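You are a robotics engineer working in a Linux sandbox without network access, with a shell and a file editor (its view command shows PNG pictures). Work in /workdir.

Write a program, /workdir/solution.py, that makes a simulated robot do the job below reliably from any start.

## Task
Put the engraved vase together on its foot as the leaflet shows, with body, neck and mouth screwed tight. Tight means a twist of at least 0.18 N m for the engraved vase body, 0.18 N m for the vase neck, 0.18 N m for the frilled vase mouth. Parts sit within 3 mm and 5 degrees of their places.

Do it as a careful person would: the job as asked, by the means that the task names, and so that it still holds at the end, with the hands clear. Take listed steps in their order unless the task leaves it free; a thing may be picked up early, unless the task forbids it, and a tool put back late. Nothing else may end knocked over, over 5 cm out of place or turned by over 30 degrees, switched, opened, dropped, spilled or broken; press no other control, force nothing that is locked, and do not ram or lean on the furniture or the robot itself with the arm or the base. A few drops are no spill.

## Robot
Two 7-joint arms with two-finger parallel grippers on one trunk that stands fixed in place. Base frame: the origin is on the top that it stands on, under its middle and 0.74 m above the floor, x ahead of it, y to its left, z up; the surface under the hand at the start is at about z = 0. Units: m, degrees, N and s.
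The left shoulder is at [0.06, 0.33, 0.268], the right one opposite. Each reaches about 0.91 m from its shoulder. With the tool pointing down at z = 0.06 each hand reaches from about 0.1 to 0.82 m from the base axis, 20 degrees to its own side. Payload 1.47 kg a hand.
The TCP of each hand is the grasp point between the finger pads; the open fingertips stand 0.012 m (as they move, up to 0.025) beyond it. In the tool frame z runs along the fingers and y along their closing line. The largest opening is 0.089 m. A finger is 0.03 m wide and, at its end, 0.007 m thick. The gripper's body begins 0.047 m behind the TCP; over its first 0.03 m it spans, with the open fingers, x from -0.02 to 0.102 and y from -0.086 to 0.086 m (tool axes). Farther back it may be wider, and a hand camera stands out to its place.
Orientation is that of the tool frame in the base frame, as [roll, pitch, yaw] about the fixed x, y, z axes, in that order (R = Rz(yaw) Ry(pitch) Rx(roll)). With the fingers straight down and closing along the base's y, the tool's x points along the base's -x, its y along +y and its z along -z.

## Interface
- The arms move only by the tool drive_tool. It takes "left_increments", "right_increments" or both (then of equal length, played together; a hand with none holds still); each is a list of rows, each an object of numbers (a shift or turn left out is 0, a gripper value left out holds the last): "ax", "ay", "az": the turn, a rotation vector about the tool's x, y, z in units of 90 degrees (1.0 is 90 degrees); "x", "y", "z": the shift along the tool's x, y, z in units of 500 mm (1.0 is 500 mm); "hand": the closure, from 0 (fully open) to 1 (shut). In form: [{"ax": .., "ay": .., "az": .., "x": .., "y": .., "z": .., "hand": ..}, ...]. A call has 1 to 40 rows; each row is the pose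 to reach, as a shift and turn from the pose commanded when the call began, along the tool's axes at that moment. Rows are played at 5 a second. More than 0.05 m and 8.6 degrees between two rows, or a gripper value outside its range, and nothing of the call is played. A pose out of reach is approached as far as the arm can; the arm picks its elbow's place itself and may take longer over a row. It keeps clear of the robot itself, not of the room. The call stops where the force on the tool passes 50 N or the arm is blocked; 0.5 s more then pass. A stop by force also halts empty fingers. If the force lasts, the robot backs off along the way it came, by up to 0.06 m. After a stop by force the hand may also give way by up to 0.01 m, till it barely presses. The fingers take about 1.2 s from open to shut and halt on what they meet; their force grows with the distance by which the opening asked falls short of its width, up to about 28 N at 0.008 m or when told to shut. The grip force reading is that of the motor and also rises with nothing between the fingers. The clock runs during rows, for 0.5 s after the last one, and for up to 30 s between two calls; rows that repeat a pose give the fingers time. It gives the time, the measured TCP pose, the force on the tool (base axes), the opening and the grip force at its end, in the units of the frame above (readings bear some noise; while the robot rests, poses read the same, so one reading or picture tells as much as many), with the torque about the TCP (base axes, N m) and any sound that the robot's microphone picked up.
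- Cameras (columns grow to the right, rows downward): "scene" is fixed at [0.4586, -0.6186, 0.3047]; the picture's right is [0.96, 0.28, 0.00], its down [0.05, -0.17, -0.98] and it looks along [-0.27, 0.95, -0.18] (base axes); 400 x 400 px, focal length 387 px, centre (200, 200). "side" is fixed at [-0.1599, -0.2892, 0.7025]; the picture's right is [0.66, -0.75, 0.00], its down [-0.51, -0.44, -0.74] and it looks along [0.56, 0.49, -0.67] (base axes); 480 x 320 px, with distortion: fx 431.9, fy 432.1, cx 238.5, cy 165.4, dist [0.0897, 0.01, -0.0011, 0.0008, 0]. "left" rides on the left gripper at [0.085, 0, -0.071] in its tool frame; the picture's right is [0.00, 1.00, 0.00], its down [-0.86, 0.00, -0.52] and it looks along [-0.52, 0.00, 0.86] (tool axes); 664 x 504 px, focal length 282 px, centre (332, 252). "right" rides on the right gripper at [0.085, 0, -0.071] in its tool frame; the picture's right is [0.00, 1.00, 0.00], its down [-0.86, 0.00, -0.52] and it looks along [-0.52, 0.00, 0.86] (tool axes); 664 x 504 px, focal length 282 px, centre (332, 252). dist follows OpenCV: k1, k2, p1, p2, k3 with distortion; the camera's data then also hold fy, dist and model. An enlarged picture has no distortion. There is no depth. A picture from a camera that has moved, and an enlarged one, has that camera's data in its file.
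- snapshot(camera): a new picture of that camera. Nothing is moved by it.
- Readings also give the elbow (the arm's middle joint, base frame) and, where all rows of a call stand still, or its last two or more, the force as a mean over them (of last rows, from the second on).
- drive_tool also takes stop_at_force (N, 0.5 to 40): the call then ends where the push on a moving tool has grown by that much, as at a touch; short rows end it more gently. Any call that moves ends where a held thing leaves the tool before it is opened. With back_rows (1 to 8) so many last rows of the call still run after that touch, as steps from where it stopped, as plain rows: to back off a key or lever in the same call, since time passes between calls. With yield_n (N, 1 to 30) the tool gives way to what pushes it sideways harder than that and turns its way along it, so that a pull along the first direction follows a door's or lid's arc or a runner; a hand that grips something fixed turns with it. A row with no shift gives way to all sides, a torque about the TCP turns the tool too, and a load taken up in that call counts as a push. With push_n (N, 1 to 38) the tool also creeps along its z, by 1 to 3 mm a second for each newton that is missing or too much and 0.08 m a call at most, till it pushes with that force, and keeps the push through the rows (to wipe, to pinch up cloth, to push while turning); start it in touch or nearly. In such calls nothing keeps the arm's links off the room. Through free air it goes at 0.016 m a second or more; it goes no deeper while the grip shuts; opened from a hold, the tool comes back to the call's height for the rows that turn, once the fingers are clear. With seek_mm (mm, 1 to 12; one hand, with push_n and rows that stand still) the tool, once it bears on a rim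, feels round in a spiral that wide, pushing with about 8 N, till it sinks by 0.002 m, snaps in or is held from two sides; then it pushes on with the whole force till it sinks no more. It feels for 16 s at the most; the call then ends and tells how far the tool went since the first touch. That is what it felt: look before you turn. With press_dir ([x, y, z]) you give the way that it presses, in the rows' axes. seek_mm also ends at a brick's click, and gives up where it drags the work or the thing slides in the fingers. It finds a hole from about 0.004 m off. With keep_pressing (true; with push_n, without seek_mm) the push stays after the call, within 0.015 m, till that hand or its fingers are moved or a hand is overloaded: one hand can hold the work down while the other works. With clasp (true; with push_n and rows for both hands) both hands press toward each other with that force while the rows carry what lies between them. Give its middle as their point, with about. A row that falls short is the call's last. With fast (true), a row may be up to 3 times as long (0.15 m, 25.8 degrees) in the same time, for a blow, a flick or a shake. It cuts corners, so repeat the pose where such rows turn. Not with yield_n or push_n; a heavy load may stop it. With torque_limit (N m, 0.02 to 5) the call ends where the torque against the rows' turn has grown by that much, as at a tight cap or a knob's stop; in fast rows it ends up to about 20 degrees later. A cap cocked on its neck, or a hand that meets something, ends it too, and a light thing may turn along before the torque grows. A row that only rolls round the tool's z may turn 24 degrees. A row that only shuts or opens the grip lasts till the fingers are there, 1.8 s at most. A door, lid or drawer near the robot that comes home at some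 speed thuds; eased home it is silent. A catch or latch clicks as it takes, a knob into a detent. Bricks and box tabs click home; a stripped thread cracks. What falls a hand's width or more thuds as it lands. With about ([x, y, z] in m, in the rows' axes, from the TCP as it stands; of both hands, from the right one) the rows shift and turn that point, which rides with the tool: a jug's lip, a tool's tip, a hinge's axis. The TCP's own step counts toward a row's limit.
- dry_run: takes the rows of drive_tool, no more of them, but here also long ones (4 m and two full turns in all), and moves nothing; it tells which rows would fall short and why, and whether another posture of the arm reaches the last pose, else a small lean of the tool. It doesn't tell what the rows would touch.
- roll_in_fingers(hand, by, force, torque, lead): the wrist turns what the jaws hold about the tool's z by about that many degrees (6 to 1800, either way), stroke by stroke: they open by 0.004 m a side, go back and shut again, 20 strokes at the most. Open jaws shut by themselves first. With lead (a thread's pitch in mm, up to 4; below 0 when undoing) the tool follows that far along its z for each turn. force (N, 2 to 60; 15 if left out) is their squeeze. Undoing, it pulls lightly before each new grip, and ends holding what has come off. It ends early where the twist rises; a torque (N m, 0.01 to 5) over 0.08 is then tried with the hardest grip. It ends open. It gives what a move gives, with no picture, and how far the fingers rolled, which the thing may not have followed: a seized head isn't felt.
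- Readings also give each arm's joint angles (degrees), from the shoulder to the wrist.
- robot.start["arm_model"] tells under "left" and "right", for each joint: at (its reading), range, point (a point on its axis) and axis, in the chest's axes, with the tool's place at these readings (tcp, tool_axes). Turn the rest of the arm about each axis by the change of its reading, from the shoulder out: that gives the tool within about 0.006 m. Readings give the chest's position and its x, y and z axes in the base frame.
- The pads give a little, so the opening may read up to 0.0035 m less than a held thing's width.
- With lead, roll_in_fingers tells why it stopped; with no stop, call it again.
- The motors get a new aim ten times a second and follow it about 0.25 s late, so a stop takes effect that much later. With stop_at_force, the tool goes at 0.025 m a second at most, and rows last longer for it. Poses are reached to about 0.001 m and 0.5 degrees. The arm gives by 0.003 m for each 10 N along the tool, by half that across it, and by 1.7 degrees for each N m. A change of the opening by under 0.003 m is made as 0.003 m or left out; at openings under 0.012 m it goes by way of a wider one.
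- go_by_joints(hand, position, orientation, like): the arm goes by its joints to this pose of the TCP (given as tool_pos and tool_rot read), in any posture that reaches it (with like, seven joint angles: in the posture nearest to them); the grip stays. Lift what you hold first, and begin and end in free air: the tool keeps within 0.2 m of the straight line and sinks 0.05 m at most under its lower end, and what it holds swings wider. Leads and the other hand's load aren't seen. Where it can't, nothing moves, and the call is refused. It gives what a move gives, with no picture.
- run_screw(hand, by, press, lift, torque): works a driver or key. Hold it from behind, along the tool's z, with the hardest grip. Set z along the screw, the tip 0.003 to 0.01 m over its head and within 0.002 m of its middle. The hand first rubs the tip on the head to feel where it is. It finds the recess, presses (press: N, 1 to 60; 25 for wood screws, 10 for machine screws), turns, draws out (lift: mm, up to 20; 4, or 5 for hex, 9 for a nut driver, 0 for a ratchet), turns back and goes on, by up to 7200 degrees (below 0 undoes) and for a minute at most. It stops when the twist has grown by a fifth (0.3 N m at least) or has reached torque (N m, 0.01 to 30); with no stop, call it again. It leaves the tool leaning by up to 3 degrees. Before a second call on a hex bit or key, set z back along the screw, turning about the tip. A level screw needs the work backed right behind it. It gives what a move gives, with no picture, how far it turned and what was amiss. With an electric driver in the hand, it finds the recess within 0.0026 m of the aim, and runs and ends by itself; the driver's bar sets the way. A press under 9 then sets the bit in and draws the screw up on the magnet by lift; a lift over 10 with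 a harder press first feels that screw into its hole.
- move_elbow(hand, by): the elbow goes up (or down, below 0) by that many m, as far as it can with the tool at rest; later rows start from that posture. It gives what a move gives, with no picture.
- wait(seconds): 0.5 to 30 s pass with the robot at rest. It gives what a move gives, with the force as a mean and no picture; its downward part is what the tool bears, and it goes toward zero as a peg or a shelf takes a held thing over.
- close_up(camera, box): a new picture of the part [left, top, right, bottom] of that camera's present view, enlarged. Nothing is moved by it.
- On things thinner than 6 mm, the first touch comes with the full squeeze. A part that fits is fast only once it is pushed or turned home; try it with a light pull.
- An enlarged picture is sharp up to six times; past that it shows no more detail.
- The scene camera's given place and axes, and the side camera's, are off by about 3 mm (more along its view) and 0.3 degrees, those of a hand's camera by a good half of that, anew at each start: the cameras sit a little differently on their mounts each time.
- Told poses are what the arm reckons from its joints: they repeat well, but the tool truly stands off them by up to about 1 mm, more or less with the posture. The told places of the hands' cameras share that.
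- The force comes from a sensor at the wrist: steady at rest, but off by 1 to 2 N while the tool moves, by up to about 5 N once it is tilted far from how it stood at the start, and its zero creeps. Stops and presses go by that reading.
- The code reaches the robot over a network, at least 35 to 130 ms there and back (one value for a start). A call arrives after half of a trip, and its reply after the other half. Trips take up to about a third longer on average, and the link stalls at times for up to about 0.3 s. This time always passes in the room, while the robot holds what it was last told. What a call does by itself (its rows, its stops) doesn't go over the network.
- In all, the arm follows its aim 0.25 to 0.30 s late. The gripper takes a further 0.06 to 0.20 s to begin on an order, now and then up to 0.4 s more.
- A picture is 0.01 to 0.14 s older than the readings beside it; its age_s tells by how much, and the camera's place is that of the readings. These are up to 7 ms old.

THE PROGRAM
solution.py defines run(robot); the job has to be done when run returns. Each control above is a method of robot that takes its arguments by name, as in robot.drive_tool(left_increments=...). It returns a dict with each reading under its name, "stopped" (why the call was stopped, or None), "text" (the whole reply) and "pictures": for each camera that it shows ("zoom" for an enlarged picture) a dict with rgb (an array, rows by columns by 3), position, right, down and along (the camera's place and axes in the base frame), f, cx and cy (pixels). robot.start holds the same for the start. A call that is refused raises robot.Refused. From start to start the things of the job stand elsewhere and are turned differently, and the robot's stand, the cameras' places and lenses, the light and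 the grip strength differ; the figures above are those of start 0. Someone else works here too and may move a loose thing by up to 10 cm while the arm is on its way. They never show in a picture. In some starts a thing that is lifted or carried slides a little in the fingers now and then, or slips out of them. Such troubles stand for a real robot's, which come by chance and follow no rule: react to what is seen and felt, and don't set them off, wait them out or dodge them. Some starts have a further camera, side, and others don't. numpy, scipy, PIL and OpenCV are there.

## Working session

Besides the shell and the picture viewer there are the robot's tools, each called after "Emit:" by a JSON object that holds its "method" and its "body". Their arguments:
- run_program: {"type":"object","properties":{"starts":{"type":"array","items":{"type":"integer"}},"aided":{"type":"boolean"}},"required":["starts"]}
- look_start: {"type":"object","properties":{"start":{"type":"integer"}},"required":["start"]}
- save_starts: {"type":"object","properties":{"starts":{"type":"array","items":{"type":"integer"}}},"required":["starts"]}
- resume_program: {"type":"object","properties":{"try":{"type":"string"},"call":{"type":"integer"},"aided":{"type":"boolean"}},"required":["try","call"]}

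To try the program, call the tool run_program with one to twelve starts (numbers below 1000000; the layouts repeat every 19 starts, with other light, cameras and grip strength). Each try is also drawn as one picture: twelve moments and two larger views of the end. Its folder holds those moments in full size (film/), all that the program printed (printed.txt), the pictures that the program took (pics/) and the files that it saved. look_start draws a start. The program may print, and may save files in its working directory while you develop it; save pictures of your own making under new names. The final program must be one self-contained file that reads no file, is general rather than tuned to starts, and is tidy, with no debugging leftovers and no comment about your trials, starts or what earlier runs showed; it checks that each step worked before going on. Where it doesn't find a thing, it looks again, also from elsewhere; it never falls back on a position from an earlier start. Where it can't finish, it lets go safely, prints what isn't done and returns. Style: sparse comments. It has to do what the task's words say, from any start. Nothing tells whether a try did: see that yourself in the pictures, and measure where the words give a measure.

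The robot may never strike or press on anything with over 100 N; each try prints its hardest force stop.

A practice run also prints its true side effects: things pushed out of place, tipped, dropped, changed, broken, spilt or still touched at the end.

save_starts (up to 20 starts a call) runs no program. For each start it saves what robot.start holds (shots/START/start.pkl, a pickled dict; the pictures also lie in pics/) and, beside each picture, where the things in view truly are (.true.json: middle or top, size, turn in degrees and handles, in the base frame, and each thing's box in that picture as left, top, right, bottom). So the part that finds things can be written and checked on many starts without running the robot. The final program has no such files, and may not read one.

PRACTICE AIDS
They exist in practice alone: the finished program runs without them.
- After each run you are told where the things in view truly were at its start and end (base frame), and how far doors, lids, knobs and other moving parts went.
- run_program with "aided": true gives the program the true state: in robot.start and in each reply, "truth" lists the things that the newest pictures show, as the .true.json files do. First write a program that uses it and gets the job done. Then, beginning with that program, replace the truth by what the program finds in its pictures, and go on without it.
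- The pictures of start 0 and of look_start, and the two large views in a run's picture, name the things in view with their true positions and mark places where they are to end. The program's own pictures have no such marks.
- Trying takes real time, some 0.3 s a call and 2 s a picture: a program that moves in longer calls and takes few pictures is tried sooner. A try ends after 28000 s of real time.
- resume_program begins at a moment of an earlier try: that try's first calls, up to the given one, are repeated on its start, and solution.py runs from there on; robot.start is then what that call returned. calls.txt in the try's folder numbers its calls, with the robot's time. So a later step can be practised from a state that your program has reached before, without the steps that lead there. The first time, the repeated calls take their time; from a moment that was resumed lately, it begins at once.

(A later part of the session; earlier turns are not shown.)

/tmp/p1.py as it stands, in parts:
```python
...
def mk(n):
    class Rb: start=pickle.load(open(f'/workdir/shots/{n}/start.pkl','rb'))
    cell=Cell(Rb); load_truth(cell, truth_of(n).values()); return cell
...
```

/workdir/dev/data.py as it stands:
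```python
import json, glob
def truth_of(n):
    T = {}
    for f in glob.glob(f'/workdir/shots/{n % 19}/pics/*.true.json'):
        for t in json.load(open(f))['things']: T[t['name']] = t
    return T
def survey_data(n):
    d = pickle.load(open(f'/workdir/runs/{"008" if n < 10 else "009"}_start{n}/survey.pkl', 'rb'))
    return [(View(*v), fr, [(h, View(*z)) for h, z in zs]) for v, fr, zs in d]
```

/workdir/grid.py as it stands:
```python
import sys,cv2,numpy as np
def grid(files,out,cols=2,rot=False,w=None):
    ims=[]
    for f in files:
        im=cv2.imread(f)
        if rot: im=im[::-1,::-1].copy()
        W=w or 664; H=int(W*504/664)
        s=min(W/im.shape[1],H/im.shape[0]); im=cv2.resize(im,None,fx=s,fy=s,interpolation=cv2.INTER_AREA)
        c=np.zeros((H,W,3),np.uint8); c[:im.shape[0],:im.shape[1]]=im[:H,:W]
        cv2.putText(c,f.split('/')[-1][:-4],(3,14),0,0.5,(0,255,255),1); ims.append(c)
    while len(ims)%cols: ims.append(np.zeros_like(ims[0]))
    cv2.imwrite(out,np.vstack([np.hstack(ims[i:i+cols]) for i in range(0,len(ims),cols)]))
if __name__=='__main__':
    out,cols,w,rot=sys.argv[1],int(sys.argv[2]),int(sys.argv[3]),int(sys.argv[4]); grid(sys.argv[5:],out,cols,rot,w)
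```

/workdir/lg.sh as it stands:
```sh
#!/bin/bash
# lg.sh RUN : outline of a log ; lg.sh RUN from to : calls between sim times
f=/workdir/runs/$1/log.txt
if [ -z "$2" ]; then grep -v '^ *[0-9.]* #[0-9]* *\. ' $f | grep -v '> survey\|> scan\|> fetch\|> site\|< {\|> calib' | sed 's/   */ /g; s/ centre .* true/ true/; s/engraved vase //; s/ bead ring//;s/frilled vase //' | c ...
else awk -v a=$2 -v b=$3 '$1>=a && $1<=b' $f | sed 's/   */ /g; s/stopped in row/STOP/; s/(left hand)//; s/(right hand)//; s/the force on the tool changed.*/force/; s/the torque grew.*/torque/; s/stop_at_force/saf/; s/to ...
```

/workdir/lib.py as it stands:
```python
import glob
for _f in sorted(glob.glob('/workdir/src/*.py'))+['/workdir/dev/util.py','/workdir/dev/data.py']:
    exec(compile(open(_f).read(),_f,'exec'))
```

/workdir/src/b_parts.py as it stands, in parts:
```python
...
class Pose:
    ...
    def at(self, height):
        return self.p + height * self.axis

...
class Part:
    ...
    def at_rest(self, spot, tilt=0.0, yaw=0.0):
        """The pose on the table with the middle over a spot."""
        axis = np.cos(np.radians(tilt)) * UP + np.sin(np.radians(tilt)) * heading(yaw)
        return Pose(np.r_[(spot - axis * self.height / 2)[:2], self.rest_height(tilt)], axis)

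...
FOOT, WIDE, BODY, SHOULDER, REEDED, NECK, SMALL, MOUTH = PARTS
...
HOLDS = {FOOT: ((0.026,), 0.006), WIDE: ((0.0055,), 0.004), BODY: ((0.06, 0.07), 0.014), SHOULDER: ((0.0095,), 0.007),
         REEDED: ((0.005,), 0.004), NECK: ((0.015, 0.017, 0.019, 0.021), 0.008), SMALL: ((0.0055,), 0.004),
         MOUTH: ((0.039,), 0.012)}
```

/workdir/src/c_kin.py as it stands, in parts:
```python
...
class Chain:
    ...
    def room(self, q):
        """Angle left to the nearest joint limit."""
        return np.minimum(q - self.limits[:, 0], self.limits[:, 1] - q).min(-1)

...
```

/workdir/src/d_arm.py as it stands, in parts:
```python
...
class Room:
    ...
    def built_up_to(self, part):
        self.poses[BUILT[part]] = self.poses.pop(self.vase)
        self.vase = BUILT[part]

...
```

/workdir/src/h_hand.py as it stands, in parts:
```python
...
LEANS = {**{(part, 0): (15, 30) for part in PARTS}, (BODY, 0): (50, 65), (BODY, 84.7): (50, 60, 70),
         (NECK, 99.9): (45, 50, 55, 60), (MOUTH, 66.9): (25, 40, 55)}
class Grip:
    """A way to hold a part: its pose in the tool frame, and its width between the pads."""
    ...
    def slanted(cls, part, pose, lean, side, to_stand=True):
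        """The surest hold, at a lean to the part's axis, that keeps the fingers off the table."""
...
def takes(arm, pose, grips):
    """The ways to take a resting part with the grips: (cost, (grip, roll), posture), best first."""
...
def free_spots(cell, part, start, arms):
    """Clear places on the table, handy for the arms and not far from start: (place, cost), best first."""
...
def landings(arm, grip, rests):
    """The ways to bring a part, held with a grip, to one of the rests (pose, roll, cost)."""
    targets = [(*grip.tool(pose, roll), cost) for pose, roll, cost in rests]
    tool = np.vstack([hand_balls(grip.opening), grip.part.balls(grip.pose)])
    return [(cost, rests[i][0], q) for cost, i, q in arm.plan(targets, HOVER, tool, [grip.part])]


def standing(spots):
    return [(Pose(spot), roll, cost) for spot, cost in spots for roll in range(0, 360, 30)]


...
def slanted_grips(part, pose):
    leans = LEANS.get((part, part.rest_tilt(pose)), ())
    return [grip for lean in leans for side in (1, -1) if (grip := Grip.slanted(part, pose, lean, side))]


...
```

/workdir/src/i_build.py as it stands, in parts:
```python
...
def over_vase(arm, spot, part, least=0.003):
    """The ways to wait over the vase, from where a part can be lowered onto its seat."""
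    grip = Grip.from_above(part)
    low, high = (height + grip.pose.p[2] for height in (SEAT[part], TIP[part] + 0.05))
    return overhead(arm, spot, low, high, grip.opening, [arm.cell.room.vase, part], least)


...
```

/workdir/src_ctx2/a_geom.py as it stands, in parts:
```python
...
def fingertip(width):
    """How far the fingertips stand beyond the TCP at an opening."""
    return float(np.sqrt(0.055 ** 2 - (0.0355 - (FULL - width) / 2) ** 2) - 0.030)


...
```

```bash
cd /workdir && cat src/b_parts.py; W=230 ./lg.sh 019_start4 118 127; W=230 ./lg.sh 019_start0 154 164
```

```text
# ---------------------------------------------------------------- parts

class Pose:
    """The middle of a part's underside and the direction of its axis."""

    def __init__(self, p, axis=UP):
        self.p, self.axis = np.array(p, float), unit(axis)

    def at(self, height):
        return self.p + height * self.axis

    def into(self, p, R):
        return Pose(R.T @ (self.p - p), R.T @ self.axis)

    def out_of(self, p, R):
        return Pose(p + R @ self.p, R @ self.axis)


class Part:
    """A turned part, given by its section: (radius, height) in mm, outwards from the underside."""

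    CELL, BELOW = 0.00025, 200

    def __init__(self, name, section):
        self.name = name
        self.section = np.array(section, float) / 1000
        self.radius, self.height = self.section.max(0)
        run = unit(np.roll(self.section, -1, 0) - self.section)
        self.normals = np.c_[run[:, 1], -run[:, 0]]
        before = np.roll(run, 1, 0)
        self.bends = np.degrees(np.arctan2(before[:, 0] * run[:, 1] - before[:, 1] * run[:, 0], (before * run).sum(1)))
        solid = np.zeros((int(self.height / self.CELL) + 2 * self.BELOW, 320), np.uint8)
        cv2.fillPoly(solid, [np.round(16 * (self.section / self.CELL + [0, self.BELOW])).astype(np.int32)], 1, shift=4)
        self.field = (ndimage.distance_transform_edt(solid == 0) - ndimage.distance_transform_edt(solid)) * self.CELL

    def distance(self, points, pose):
        d = points - pose.p
        z = d @ pose.axis
        row, col = z / self.CELL + self.BELOW, np.sqrt(np.maximum((d * d).sum(-1) - z * z, 0)) / self.CELL
        i, j = np.clip(row, 0, len(self.field) - 1), np.minimum(col, self.field.shape[1] - 1)
        near, beyond = self.field[np.round(i).astype(int), np.round(j).astype(int)], np.hypot(row - i, col - j)
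        return near + 0.9 * beyond * self.CELL

    def balls(self, pose):
        """Balls (x, y, z, radius) that about cover the part."""
        balls = []
        for z in np.linspace(0.004, self.height - 0.004, 1 + int(np.ceil((self.height - 0.008) / 0.025))):
            r = max(0.004, self.radius_at(z) - 0.004)
            rim = frame(pose.axis) @ np.array([heading(a) for a in range(0, 360, 45)]).T
            balls += [(*point, 0.005) for point in pose.at(z) + r * rim.T]
        return np.array(balls)

    def radius_at(self, z):
        row = self.field[int(round(np.clip(z, 0.0005, self.height - 0.0005) / self.CELL)) + self.BELOW]
        return np.nonzero(row < 0)[0].max() * self.CELL

    def rims(self, pose):
        """Points on the circles of the section's corners."""
        spokes = np.array([heading(a) for a in range(0, 360, 30)]) @ frame(pose.axis).T
        return np.concatenate([pose.at(z) + r * spokes for r, z in self.section])

    def rest_tilt(self, pose):
        return min(RESTS[self], key=lambda tilt: abs(tilt - angle(pose.axis, UP)))

    def rest_height(self, tilt):
        return float((self.section @ [np.sin(np.radians(tilt)), -np.cos(np.radians(tilt))]).max())

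    def at_rest(self, spot, tilt=0.0, yaw=0.0):
        """The pose on the table with the middle over a spot."""
        axis = np.cos(np.radians(tilt)) * UP + np.sin(np.radians(tilt)) * heading(yaw)
        return Pose(np.r_[(spot - axis * self.height / 2)[:2], self.rest_height(tilt)], axis)

    def hides(self, pose, points, eye):
        """Which points lie behind this part as seen from eye."""
        rays = unit(eye - points)
        reach = np.hypot(self.radius, self.height / 2)
        middle = ((pose.at(self.height / 2) - points) * rays).sum(1)
        steps = middle[:, None] + np.arange(-reach, reach, 0.001)
        inside = self.distance(points[:, None] + steps[..., None] * rays[:, None], pose) < -1.1 * self.CELL
        return (inside & (steps > 0.001)).any(1)

    def edges(self, pose, eye, spacing):
        """Points and tangents of the creases and the outline that face eye, and which are outline."""
        R = frame(pose.axis, eye - pose.p + 1e-9)
        far, _, high = R.T @ (eye - pose.p)
        points, tangents, outline = [], [], []
        for i, (r, z) in enumerate(self.section):
            normal, last = self.normals[i], self.normals[i - 1]
            if r > 0.001:
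                count = max(12, int(2 * np.pi * r / spacing))
                a = (np.arange(count) + 0.5) * 2 * np.pi / count
                front, behind = (n[0] * (far * np.cos(a) - r) + n[1] * (high - z) > 0 for n in (normal, last))
                rim = (front != behind) & (self.bends[i] > 0)
                keep = rim | (front & behind & (abs(self.bends[i]) > 35))
                a = a[keep]
                points.append(np.c_[r * np.cos(a), r * np.sin(a), np.full(len(a), z)])
                tangents.append(np.c_[-np.sin(a), np.cos(a), 0 * a])
                outline.append(rim[keep])
            step = self.section[(i + 1) % len(self.section)] - (r, z)
            graze = (normal[0] * r + normal[1] * (z - high)) / (normal[0] * far + 1e-12)
            count = int(round(length(step) / spacing))
            if normal[0] > 0.05 and abs(graze) < 1 and count:
                along = (r, z) + ((np.arange(count) + 0.5) / count)[:, None] * step
                for side in (-1, 1):
                    out = np.array([[graze, side * np.sqrt(1 - graze ** 2), 0], UP])
                    points.append(along @ out)
                    tangents.append(np.tile(unit(step) @ out, (count, 1)))
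                    outline.append(np.ones(count, bool))
        return pose.p + np.concatenate(points) @ R.T, np.concatenate(tangents) @ R.T, np.concatenate(outline)


class Stack(Part):
    """The vase as far as it is built."""

    def __init__(self, parts):
        self.name, self.parts = "vase", parts
        self.section = np.concatenate([part.section + (0, SEAT[part]) for part in parts])
        self.radius, self.height = self.section.max(0)
        self.field = np.full((int(self.height / self.CELL) + 2 * self.BELOW + 1, 320), 0.05)
        for part in parts:
            rows = self.field[int(SEAT[part] / self.CELL):][:len(part.field)]
            np.minimum(rows, part.field, out=rows)

    def edges(self, pose, eye, spacing):
        each = [part.edges(Pose(pose.at(SEAT[part]), pose.axis), eye, spacing) for part in self.parts]
        return tuple(np.concatenate(arrays) for arrays in zip(*each))


SECTIONS = {
    "vase foot": [
        (0, 0), (27.5, 0), (28.7, 0.7), (29.1, 2.2), (28.7, 3.7), (27.1, 4.5), (26.35, 8.1), (24.55, 12.2),
        (21.35, 16.1), (7.95, 16.1), (7.95, 36), (6.5, 38), (0, 38)],
    "wide bead ring": [
        (9.55, 0), (20.85, 0), (22.5, 2.4), (23, 5.5), (22.5, 8.6), (20.85, 11), (9.55, 11), (8.55, 10), (8.55, 1)],
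    "engraved vase body": [
        (9.35, 0), (17.9, 0), (18.1, 13), (20.5, 38), (23.45, 70), (28.7, 116.9), (26.7, 116.9), (20, 60),
        (3.95, 60), (3.95, 154), (2.5, 156), (0, 156), (0, 12), (8.35, 12), (8.35, 1.1)],
    "vase shoulder": [
        (5.6, 0), (23.6, 0), (25.6, 2.8), (25.6, 5.5), (28.9, 5.5), (29.1, 9.1), (28.5, 13.65), (26.25, 18.6),
        (23.6, 22.15), (20.9, 24.8), (4.55, 24.8), (4.55, 1.1)],
    "reeded bead ring": [
        (5.55, 0), (18.1, 0), (19.5, 0.85), (19.9, 1.65), (19.9, 7.85), (19.5, 8.65), (18.1, 9.5), (5.55, 9.5),
        (4.55, 8.5), (4.55, 1)],
    "vase neck": [
        (5.35, 0), (17.45, 0), (15.9, 4.2), (14.3, 9.15), (13.15, 16.2), (12.75, 27), (3.97, 27), (3.97, 47),
        (2.5, 49), (0, 49), (0, 10), (4.3, 10), (4.3, 1.05)],
    "small bead ring": [
        (5.55, 0), (14.35, 0), (16.05, 2.6), (16.5, 5.5), (16.05, 8.4), (14.35, 11), (5.55, 11), (4.55, 10), (4.55, 1)],
    "frilled vase mouth": [
        (5.35, 0), (12.55, 0), (12.15, 9.6), (13.5, 19.9), (15.8, 26.7), (18.85, 31.75), (23.55, 36.1), (29.2, 39),
        (29.1, 40), (22.8, 37.4), (18.2, 32.9), (14.7, 27.7), (12.3, 18.9), (0, 18.9), (0, 12), (4.3, 12), (4.3, 1.05)],
}
PARTS = [Part(name, section) for name, section in SECTIONS.items()]
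FOOT, WIDE, BODY, SHOULDER, REEDED, NECK, SMALL, MOUTH = PARTS

# Height of each part's underside in the finished vase, and of the stud's tip that it goes onto.
SEAT = dict(zip(PARTS, np.cumsum([0, 16.1, 11, 111.4, 24.8, 9.5, 27, 11]) / 1000))
CARRIER = {WIDE: FOOT, BODY: FOOT, SHOULDER: BODY, REEDED: BODY, NECK: BODY, SMALL: NECK, MOUTH: NECK}
TIP = {part: SEAT[carrier] + carrier.height for part, carrier in CARRIER.items()}
BUILT = {part: Stack(PARTS[:i + 1]) if i else FOOT for i, part in enumerate(PARTS)}
BRASS = {FOOT: True, WIDE: True, SHOULDER: False, REEDED: True, SMALL: True, MOUTH: False}
PITCH = {BODY: 0.0015, NECK: 0.00125, MOUTH: 0.00125}
THREAD = 1080  # degrees from a thread's first touch to the seat
# Taken from above: the fingertips' height over the part's underside, and its width there.
TOP_GRIP = {FOOT: (0.020, 0.0159), WIDE: (0.002, 0.046), BODY: (0.097, 0.0574), SHOULDER: (0.0065, 0.0582),
            REEDED: (0.002, 0.0398), NECK: (0.014, 0.0267), SMALL: (0.0022, 0.033), MOUTH: (0.026, 0.0584)}
# The tilts at which a part can rest on the table.
RESTS = {**dict.fromkeys([*PARTS, *BUILT.values()], (0,)), BODY: (0, 84.7), SHOULDER: (0, 180), NECK: (0, 99.9), MOUTH: (0, 66.9, 180)}
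# Taken at a slant: the heights at which the pads may bear, and how deep between them that spot may lie.
HOLDS = {FOOT: ((0.026,), 0.006), WIDE: ((0.0055,), 0.004), BODY: ((0.06, 0.07), 0.014), SHOULDER: ((0.0095,), 0.007),
         REEDED: ((0.005,), 0.004), NECK: ((0.015, 0.017, 0.019, 0.021), 0.008), SMALL: ((0.0055,), 0.004),
         MOUTH: ((0.039,), 0.012)}
 118.5 #82 . l go_by -> [366.7 335.6 90.4] [-179.8,34.5,46.6] j7=-21 F=[-0.2,-0.5,-0.1] T=[0.05,-0.02,-0.01] w=70.0 g=0.0 
 118.5 #83 [8] look_at engraved vase body ([288.9 255.6 17.6] [0.688 0.72 0.096]) [0.52] centre [342.5 311.8 25.1] true ([0.342,0.312,0.025],151.0,85) 
 119.7 #84 . l n1 d=[ 1.1 -1. 19.2] az=0.2 w=69 -> [359.7 329. 74.5] [179.7,35.1,46.4] j7=-20 F=[-0.2,-0.4,0.1] T=[0.06,-0.04,-0.01] w=70.0 g=0.0 
 122.8 #85 . l n13 d=[ 0.4 -0.8 50.6] az=0.0 {'saf': 5} -> [338.9 308.9 32.4] [179.7,35.1,46.4] j7=-18 F=[-0.2,-0.7,0.1] T=[0.09,-0.02,-0.03] w=70.0 g=0.0 
 124.4 #86 . l n1 d=[0. 0. 0.] az=0.0 w=35 -> [339.1 309. 32.5] [179.7,35.1,46.4] j7=-18 F=[0.0,-0.8,0.3] T=[0.08,-0.06,0.0] w=51.2 g=27.7 
 125.2 #87 . l n1 d=[-11.5 0.1 -16.4] az=0.0 -> [338.8 308.9 52.4] [179.7,35.0,46.4] j7=-19 F=[-0.1,-0.4,-2.1] T=[0.07,-0.03,-0.02] w=51.2 g=28.2 
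 126.2 #88 . l n2 d=[ 0. 0. -40.] az=0.0 -> [354.2 326.1 85.4] [179.8,35.0,46.4] j7=-21 F=[-0.5,-0.6,-1.9] T=[0.11,-0.1,-0.01] w=51.2 g=27.7 
 126.2 #89 !! look_in_hand Trouble('the engraved vase body does not sit in the fingers as it should') 
 126.2 #89 [9] look_in_hand engraved vase body ([303. 275.9 66.6] [0.7 0.701 0.138]) [0.16,0.14,0.2] centre [357.6 330.6 77.4] true ([0.358,0.33,0.076],176.0,73) in hand ([-51.5 0.2 54.2] [ 0.762 0.005 -0.648])
 126.2 #89 > recover engraved vase body the engraved vase body does not sit in the fingers as it sho
 155.0 #104 . r n1 d=[-3. -0.8 -1.4] az=-0.3 -> [403.7 199.2 95.1] [179.9,-24.6,34.5] j7=19 F=[0.4,0.3,-0.9] T=[-0.01,0.01,-0.01] w=70.9 g=0.1 
 155.0 #105 [13] look_at engraved vase body ([480.3 252.3 16.7] [-0.818 -0.568 0.093]) [0.69] centre [416.5 208. 23.9] true ([0.416,0.21,0.025],34.0,85) 
 156.4 #106 . r n1 d=[ 0.5 0. 19.9] az=-0.3 w=69 -> [410.7 203.3 77.3] [-179.9,-25.0,34.9] j7=17 F=[0.3,0.2,-1.0] T=[0.01,0.0,0.0] w=70.9 g=0.0 
 159.7 #107 . r n13 d=[ 0.2 -0.4 50.3] az=0.0 {'saf': 5} -> [427.3 216.4 31.9] [-179.9,-25.0,34.9] j7=16 F=[0.4,0.3,-1.1] T=[0.0,0.01,-0.01] w=70.9 g=0.0 
 161.5 #108 . r n1 d=[0. 0. 0.] az=0.0 w=33 -> [427.3 216.4 32. ] [-179.9,-25.0,34.9] j7=16 F=[0.0,0.2,-0.9] T=[0.02,-0.01,0.02] w=49.7 g=28.1 
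 162.5 #109 . r n1 d=[ 8.5 -0. -18.1] az=0.0 -> [427.2 216.2 51.6] [-179.9,-24.9,34.9] j7=16 F=[0.5,0.3,-3.1] T=[-0.02,0.03,0.0] w=49.7 g=27.6 
 163.5 #110 . r n2 d=[ -0. -0. -40.] az=0.0 -> [413.9 206.3 87.3] [180.0,-24.8,34.9] j7=18 F=[0.5,0.4,-3.6] T=[-0.04,0.03,0.0] w=49.7 g=27.3 
 163.5 #111 [14] look_in_hand engraved vase body ([466.4 242. 73.4] [-0.818 -0.568 0.096]) [0.88,0.88,0.88] centre [402.6 197.7 80.9] true ([0.403,0.199,0.081],32.0,85) in hand ([52.3 -0.9 40. ] [-0.864 -0.002 -0.504])
 163.5 #111 > put_down right 
```

```bash
cd /workdir && ls runs/019_start4 | head -40; python3 grid.py /tmp/g1.png 3 500 0 runs/019_start4/n008.jpg runs/019_start4/n009.jpg runs/019_start4/n012.jpg runs/019_start8/n010.jpg runs/019_start0/n013.jpg runs/019_start0/n014.jpg
```

```text
calls.txt
film
film.png
log.txt
n001.jpg
n002.jpg
n003.jpg
n004.jpg
n005.jpg
n006.jpg
n007.jpg
n008.jpg
n009.jpg
n010.jpg
n011.jpg
n012.jpg
n013.jpg
n014.jpg
n015.jpg
n016.jpg
n017.jpg
n018.jpg
n019.jpg
n020.jpg
n021.jpg
n022.jpg
n023.jpg
n024.jpg
pics
printed.txt
solution.py
```

View /tmp/g1.png

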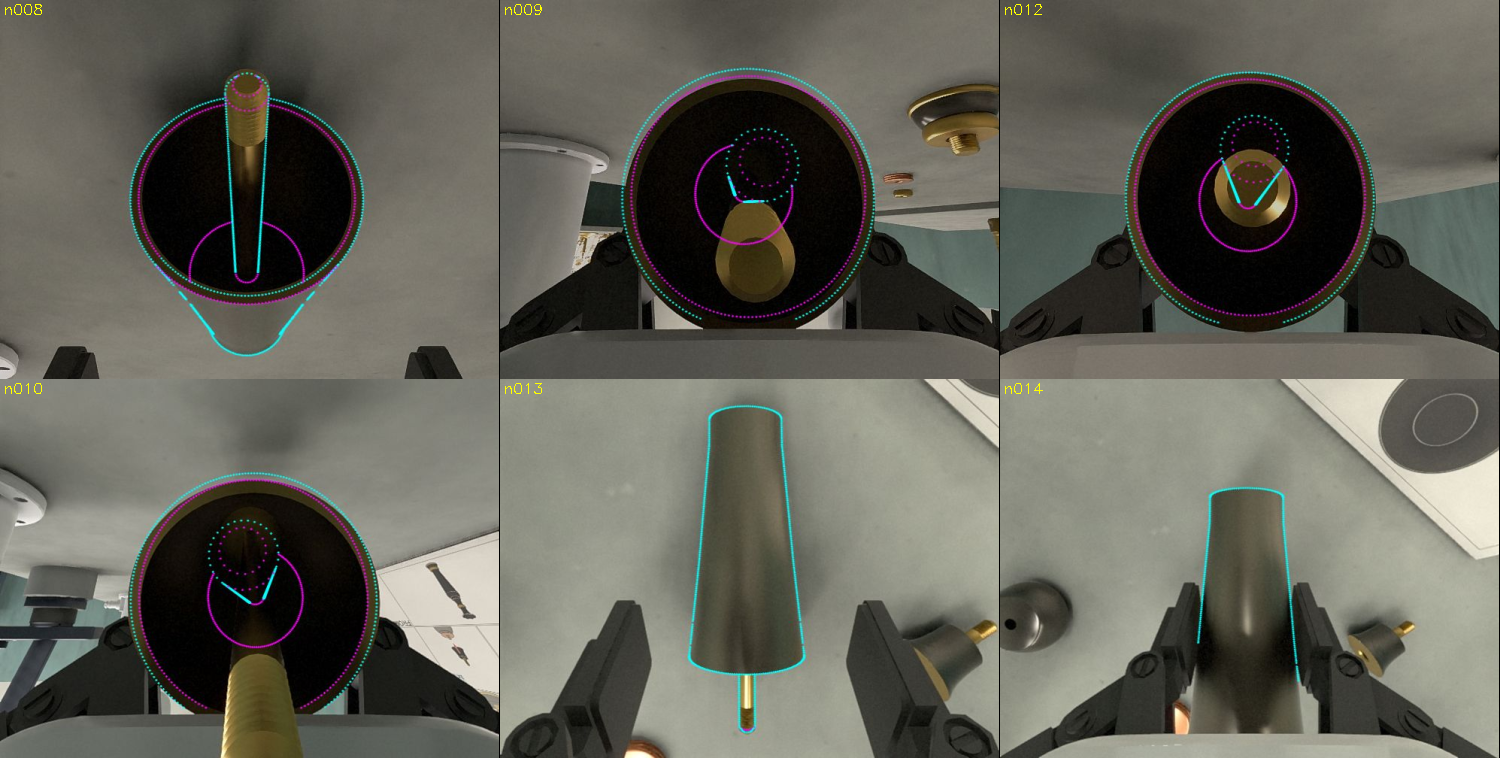

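```bash
cd /workdir && cat src/c_kin.py | head -50; cat > /tmp/b1.py <<'E'
import sys; sys.path.insert(0,'/workdir')
from lib import *
import lib
pose=BODY.at_rest(np.array([.3,0,0.]),84.7,0)
for lean in (45,50,55,60,65,70,75):
  for side in (1,-1):
    out=[]
    for h in (0.03,0.035,0.04,0.045,0.05,0.055,0.06,0.07):
        HOLDS[BODY]=((h,),0.014)
        g=Grip.slanted(BODY,pose,lean,side)
        if g:
            # highest contact on the pad rectangle
            hs=np.arange(0,0.117,0.001); P=g.pose.p+hs[:,None]*g.pose.axis
            ft=fingertip(g.width)
            ok=(abs(P[:,0])<0.015)&(P[:,2]<ft)&(P[:,2]>ft-0.037)
            out.append(f"{h*1000:.0f}:{hs[ok].min()*1000:.0f}-{hs[ok].max()*1000:.0f}")
    print(lean,side,out)
E
python3 /tmp/b1.py
```

```text
# ---------------------------------------------------------------- kinematics

def hand_balls(width):
    """Balls (x, y, z, radius) in the tool frame that cover the gripper at an opening."""
    tip = fingertip(width)
    balls = []
    for side in (-1, 1):
        for x in (-0.011, 0.0, 0.011):
            balls += [(x, side * (width / 2 + 0.004), tip - dz, 0.005) for dz in (0.004, 0.016, 0.030)]
        balls += [(0, side * (width / 2 + 0.009), tip - dz, 0.009) for dz in (0.016, 0.030)]
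        balls += [(0, side * (width / 2 + 0.012), tip - 0.045, 0.013),
                  (0, side * (width / 2 + 0.030), tip - 0.072, 0.016),
                  (0, side * 0.028, -0.070, 0.029), (0, side * 0.02, -0.115, 0.037)]
    balls += [(0, 0, -0.070, 0.027), (0, 0, -0.160, 0.045), (-0.042, 0, -0.100, 0.028),
              (0.085, 0, -0.077, 0.022), (0.055, 0, -0.100, 0.013)]
    return np.array(balls)


def rolled_balls(width):
    """Balls that cover the gripper at any roll."""
    balls = hand_balls(width)
    balls = balls[(balls[:, 0] >= 0) & (balls[:, 1] >= 0)]
    return np.vstack([np.c_[balls[:, :3] @ turn(UP, a), balls[:, 3]] for a in range(0, 360, 30)])


HAND_HULL = np.array([(0, -0.04, -0.005, 0.03), (0, 0.04, -0.005, 0.03), (0, -0.04, -0.06, 0.045), (0, 0.04, -0.06, 0.045),
                      (0, 0, -0.11, 0.07), (0, 0, -0.16, 0.045), (0.075, 0, -0.085, 0.035)])


class Chain:
    """One arm's joints, for batches of postures (radians)."""

    def __init__(self, model, chest):
        self.zero = np.radians(model["at"])
        self.limits = np.radians(model["range"])
        self.points = np.array(model["point"]) + chest
        self.axes = unit(model["axis"])
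        self.tcp = np.array(model["tcp"]) + chest
        self.tool = Rotation.from_matrix(np.array(model["tool_axes"]).T).as_matrix()
        self.shoulder = self.points[0]
        self.sense = float(np.sign(self.axes[0, 2]))
        self.roll_sense = float(np.sign(self.axes[6] @ self.tool[:, 2]))
        self.skew = np.array([np.cross(np.eye(3), a) for a in self.axes])

    def forward(self, q):
        q = np.atleast_2d(q)
        R, t = np.tile(np.eye(3), (len(q), 1, 1)), np.zeros((len(q), 3))
        points, axes = [], []
45 1 ['70:51-79']
45 -1 ['40:21-55', '45:26-60', '50:31-62', '55:36-67', '60:41-69', '70:51-79']
50 1 ['70:49-86']
50 -1 ['30:9-46', '35:14-51', '40:21-59', '45:26-64', '50:31-69', '55:36-74', '60:41-79', '70:49-86']
55 1 ['50:42-78', '55:40-75', '60:42-78', '70:52-88']
55 -1 ['30:10-45', '35:17-53', '40:22-58', '45:27-63', '50:32-68', '55:37-73', '60:42-78', '70:52-88']
60 1 ['30:13-47', '35:18-52', '40:23-57', '45:28-62', '50:33-67', '55:38-72', '60:43-77', '70:53-87']
60 -1 ['30:13-47', '35:18-52', '40:23-57', '45:28-62', '50:33-67', '55:38-72', '60:43-77', '70:53-87']
65 1 ['30:14-46', '35:19-51', '40:24-56', '45:29-61', '50:34-66', '55:39-71', '60:44-76', '70:54-86']
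65 -1 ['30:14-46', '35:19-51', '40:24-56', '45:29-61', '50:34-66', '55:39-71', '60:44-76', '70:54-86']
70 1 ['30:15-45', '35:20-50', '40:25-55', '45:30-60', '50:35-65', '55:40-70', '60:45-75', '70:55-85']
70 -1 ['30:15-45', '35:20-50', '40:25-55', '45:30-60', '50:35-65', '55:40-70', '60:45-75', '70:55-85']
75 1 ['30:15-45', '35:20-50', '40:25-55', '45:30-60', '50:35-65', '55:40-70', '60:45-75', '70:55-85']
75 -1 ['30:15-45', '35:20-50', '40:25-55', '45:30-60', '50:35-65', '55:40-70', '60:45-75', '70:55-85']
```

```bash
cd /workdir && cat /tmp/p1.py; cat lib.py; cp /tmp/p1.py dev/p1.py
```

```text
import sys,time; sys.path.insert(0,'/workdir')
from lib import *
def mk(n):
    class Rb: start=pickle.load(open(f'/workdir/shots/{n}/start.pkl','rb'))
    cell=Cell(Rb); load_truth(cell, truth_of(n).values()); return cell
if __name__=='__main__':
  for n in range(int(sys.argv[1]),19,2):
    t0=time.time(); cell=mk(n); room=cell.room; spot=room.poses[FOOT].p
    g=good_site(cell,spot)
    out=f'{n} foot {spot[:2]} site {bool(g)} '
    if g: out+=f'{g[0].name} {g[1][0][0]:.2f} hold {g[2][0][0]:.2f} {g[2][0][1]} q={np.degrees(g[2][0][2]).round()}'
    else:
        sp=free_spots(cell,FOOT,spot,[[a] for a in cell.arms.values()])
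        out+=str([(s[:2],round(c,1),bool(good_site(cell,s))) for s,c in sp[:3]])
    out+=' cal '+str([[p.name[:4] for p in (REEDED,WIDE,SMALL,FOOT,SHOULDER) if overhead(a,room.poses[p].p,p.height+.05,p.height+.15)] for a in cell.arms.values()])
    print(out, round(time.time()-t0,1), flush=True)
import glob
for _f in sorted(glob.glob('/workdir/src/*.py'))+['/workdir/dev/util.py','/workdir/dev/data.py']:
    exec(compile(open(_f).read(),_f,'exec'))
```

```bash
cd /workdir && cat > /tmp/b2.py <<'E'
import sys; sys.path.insert(0,'/workdir'); sys.path.insert(0,'/workdir/dev')
from p1 import *
HOLDS[BODY]=((0.045,),0.014)
LEANS[(BODY,84.7)]=(45,52,60,70)
for n in range(int(sys.argv[1]),19,2):
    cell=mk(n); room=cell.room; pose=room.poses[BODY]; room.poses.pop(WIDE); room.built_up_to(WIDE)
    spot=room.poses[room.vase].p
    arms=[a for a in cell.arms.values() if over_vase(a,spot,BODY)]
    spots=free_spots(cell,BODY,pose.at(.078),[arms])
    out=[]
    for g in slanted_grips(BODY,pose):
        for a in cell.arms.values():
            w=takes(a,pose,[g])
            if w:
                l=landings(a,g,standing(spots))
                out.append((round(w[0][0],2),a.name[0],round(np.degrees(np.arctan2(g.pose.axis[0],-g.pose.axis[2]))), round(l[0][0],2) if l else None))
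    print(n,sorted(out,key=lambda e:e[0]),flush=True)
E
(python3 /tmp/b2.py 0 > /tmp/o0 &  python3 /tmp/b2.py 1 > /tmp/o1; wait; cat /tmp/o0 /tmp/o1 | sed 's/np.float64//g' | sort -n)
```

```text
0 [((0.69), 'r', -60, None), ((0.71), 'r', -70, None), ((0.86), 'r', 70, (0.48)), ((0.89), 'r', -52, (1.16)), ((0.9), 'r', 60, (0.16)), ((1.01), 'r', -45, (0.3)), ((1.08), 'l', -45, (0.07)), ((1.1), 'l', -52, (0.93)), ((1.1), 'l', 60, (0.32)), ((1.12), 'l', -60, None), ((1.16), 'l', -70, None), ((1.17), 'l', 70, (0.4))]
1 [((0.61), 'l', 60, (0.31)), ((0.8), 'l', 70, (0.32)), ((0.97), 'l', -45, (0.03)), ((1.03), 'l', -52, (0.88)), ((1.08), 'l', -70, None), ((1.1), 'l', -60, None), ((1.29), 'r', -70, None), ((1.34), 'r', 70, (0.27)), ((1.37), 'r', -45, (0.07)), ((1.55), 'r', -52, (0.93)), ((1.62), 'r', -60, None), ((1.64), 'r', 60, (0.23))]
2 [((0.63), 'r', 60, (0.34)), ((0.72), 'r', 70, (0.44)), ((0.73), 'r', -60, None), ((0.8), 'r', -52, (1.07)), ((0.81), 'r', -70, None), ((0.91), 'r', -45, (0.19)), ((1.57), 'l', -70, None), ((1.6), 'l', 70, (0.26)), ((1.64), 'l', 60, (0.26)), ((1.65), 'l', -60, None), ((1.95), 'l', -52, (0.9)), ((1.99), 'l', -45, (0.03))]
3 [((2.44), 'r', -52, (1.34)), ((2.54), 'r', -60, None), ((2.63), 'r', 60, (0.74)), ((2.92), 'l', -70, None), ((2.98), 'l', 70, (0.38)), ((3.63), 'l', -60, None), ((3.64), 'l', 60, (0.38))]
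4 [((0.61), 'l', 60, (0.31)), ((0.82), 'l', 70, (0.37)), ((1.02), 'l', -45, (0.07)), ((1.07), 'l', -52, (0.93)), ((1.11), 'l', -60, None), ((1.2), 'l', -70, None), ((1.24), 'r', 60, (0.28)), ((1.26), 'r', 70, (0.66)), ((1.29), 'r', -60, None), ((1.29), 'r', -70, None), ((1.31), 'r', -52, (1.58)), ((1.32), 'r', -45, (0.34))]
5 [((0.65), 'l', 60, (0.47)), ((1.07), 'l', 70, (0.48)), ((1.12), 'l', -45, (0.23)), ((1.21), 'l', -60, None), ((1.22), 'l', -52, (1.09)), ((1.38), 'r', 70, (0.65)), ((1.4), 'l', -70, None), ((1.48), 'r', -70, None), ((1.67), 'r', 60, (0.65)), ((1.82), 'r', -60, None), ((2.42), 'r', -52, (1.23)), ((2.87), 'r', -45, (0.35))]
6 [((1.03), 'l', 60, (0.5)), ((1.13), 'r', -70, None), ((1.14), 'r', -45, (0.31)), ((1.2), 'r', 70, (0.61)), ((1.29), 'r', -60, None), ((1.3), 'r', -52, (1.18)), ((1.3), 'r', 60, (0.53)), ((1.34), 'l', -45, (0.36)), ((1.38), 'l', -52, (1.22)), ((1.52), 'l', -60, None), ((1.77), 'l', 70, (0.58)), ((1.99), 'l', -70, None)]
7 [((1.45), 'l', -45, (0.2)), ((1.68), 'l', 60, (0.46)), ((1.72), 'l', 70, (0.46)), ((1.73), 'l', -60, None), ((1.74), 'l', -52, (1.05)), ((1.75), 'l', -70, None)]
8 [((0.78), 'l', 60, (0.37)), ((1.26), 'l', -45, (0.13)), ((1.34), 'l', -52, (0.99)), ((1.34), 'l', 70, (0.37)), ((1.39), 'l', -60, None), ((1.72), 'l', -70, None), ((2.46), 'r', 70, (0.77)), ((2.65), 'r', -70, None)]
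9 [((0.62), 'l', 60, (0.37)), ((0.72), 'l', 70, (0.51)), ((0.74), 'l', -45, (0.33)), ((0.78), 'r', 70, (0.54)), ((0.79), 'l', -52, (1.18)), ((0.84), 'l', -60, None), ((0.84), 'l', -70, None), ((0.91), 'r', -70, None), ((1.09), 'r', 60, (0.54)), ((1.26), 'r', -60, None), ((1.73), 'r', -52, (1.16)), ((2.16), 'r', -45, (0.29))]
11 [((1.69), 'l', -70, None), ((1.74), 'l', 70, (0.34)), ((2.01), 'l', 60, (0.34)), ((2.02), 'l', -60, None), ((2.24), 'r', 70, (0.92)), ((2.25), 'r', -70, None), ((2.57), 'l', -52, (0.95)), ((2.64), 'l', -45, (0.1))]
13 [((0.67), 'l', 60, (0.51)), ((0.86), 'r', 60, (0.61)), ((0.87), 'r', 70, (0.62)), ((0.91), 'r', -70, None), ((0.92), 'r', -60, None), ((0.95), 'r', -52, (1.32)), ((0.99), 'r', -45, (0.46)), ((1.12), 'l', 70, (0.56)), ((1.2), 'l', -45, (0.31)), ((1.3), 'l', -60, None), ((1.32), 'l', -52, (1.17)), ((1.51), 'l', -70, None)]
15 [((0.93), 'l', -45, (0.02)), ((1.07), 'l', 60, (0.24)), ((1.08), 'l', -52, (0.87)), ((1.11), 'l', -60, None), ((1.15), 'l', 70, (0.24)), ((1.16), 'l', -70, None)]
17 [((0.6), 'r', -45, (0.34)), ((0.65), 'r', -52, (1.2)), ((0.65), 'r', 60, (0.64)), ((0.71), 'r', -60, None), ((0.75), 'r', 70, (0.68)), ((1.11), 'l', 60, (0.5)), ((1.22), 'l', -45, (0.25)), ((1.25), 'r', -70, None), ((1.28), 'l', -52, (1.12)), ((1.5), 'l', -60, None), ((1.84), 'l', 70, (0.51)), ((1.92), 'l', -70, None)]Traceback (most recent call last):
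  File "/tmp/b2.py", line 9, in <module>
    spots=free_spots(cell,BODY,pose.at(.078),[arms])
  File "/workdir/src/h_hand.py", line 185, in free_spots
    cost += 15 * np.min([np.maximum(0, abs(np.linalg.norm(grid - arm.base, axis=1) - 0.44) - 0.1) for arm in group], 0)
                 ~~~~~~^^^^^^^^^^^^^^^^^^^^^^^^^^^^^^^^^^^^^^^^^^^^^^^^^^^^^^^^^^^^^^^^^^^^^^^^^^^^^^^^^^^^^^^^^^^^^^^^
    return _wrapreduction(a, np.minimum, 'min', axis, None, out,
                          keepdims=keepdims, initial=initial, where=where)
    return ufunc.reduce(obj, axis, dtype, out, **passkwargs)
           ~~~~~~~~~~~~^^^^^^^^^^^^^^^^^^^^^^^^^^^^^^^^^^^^^
ValueError: zero-size array to reduction operation minimum which has no identity
```

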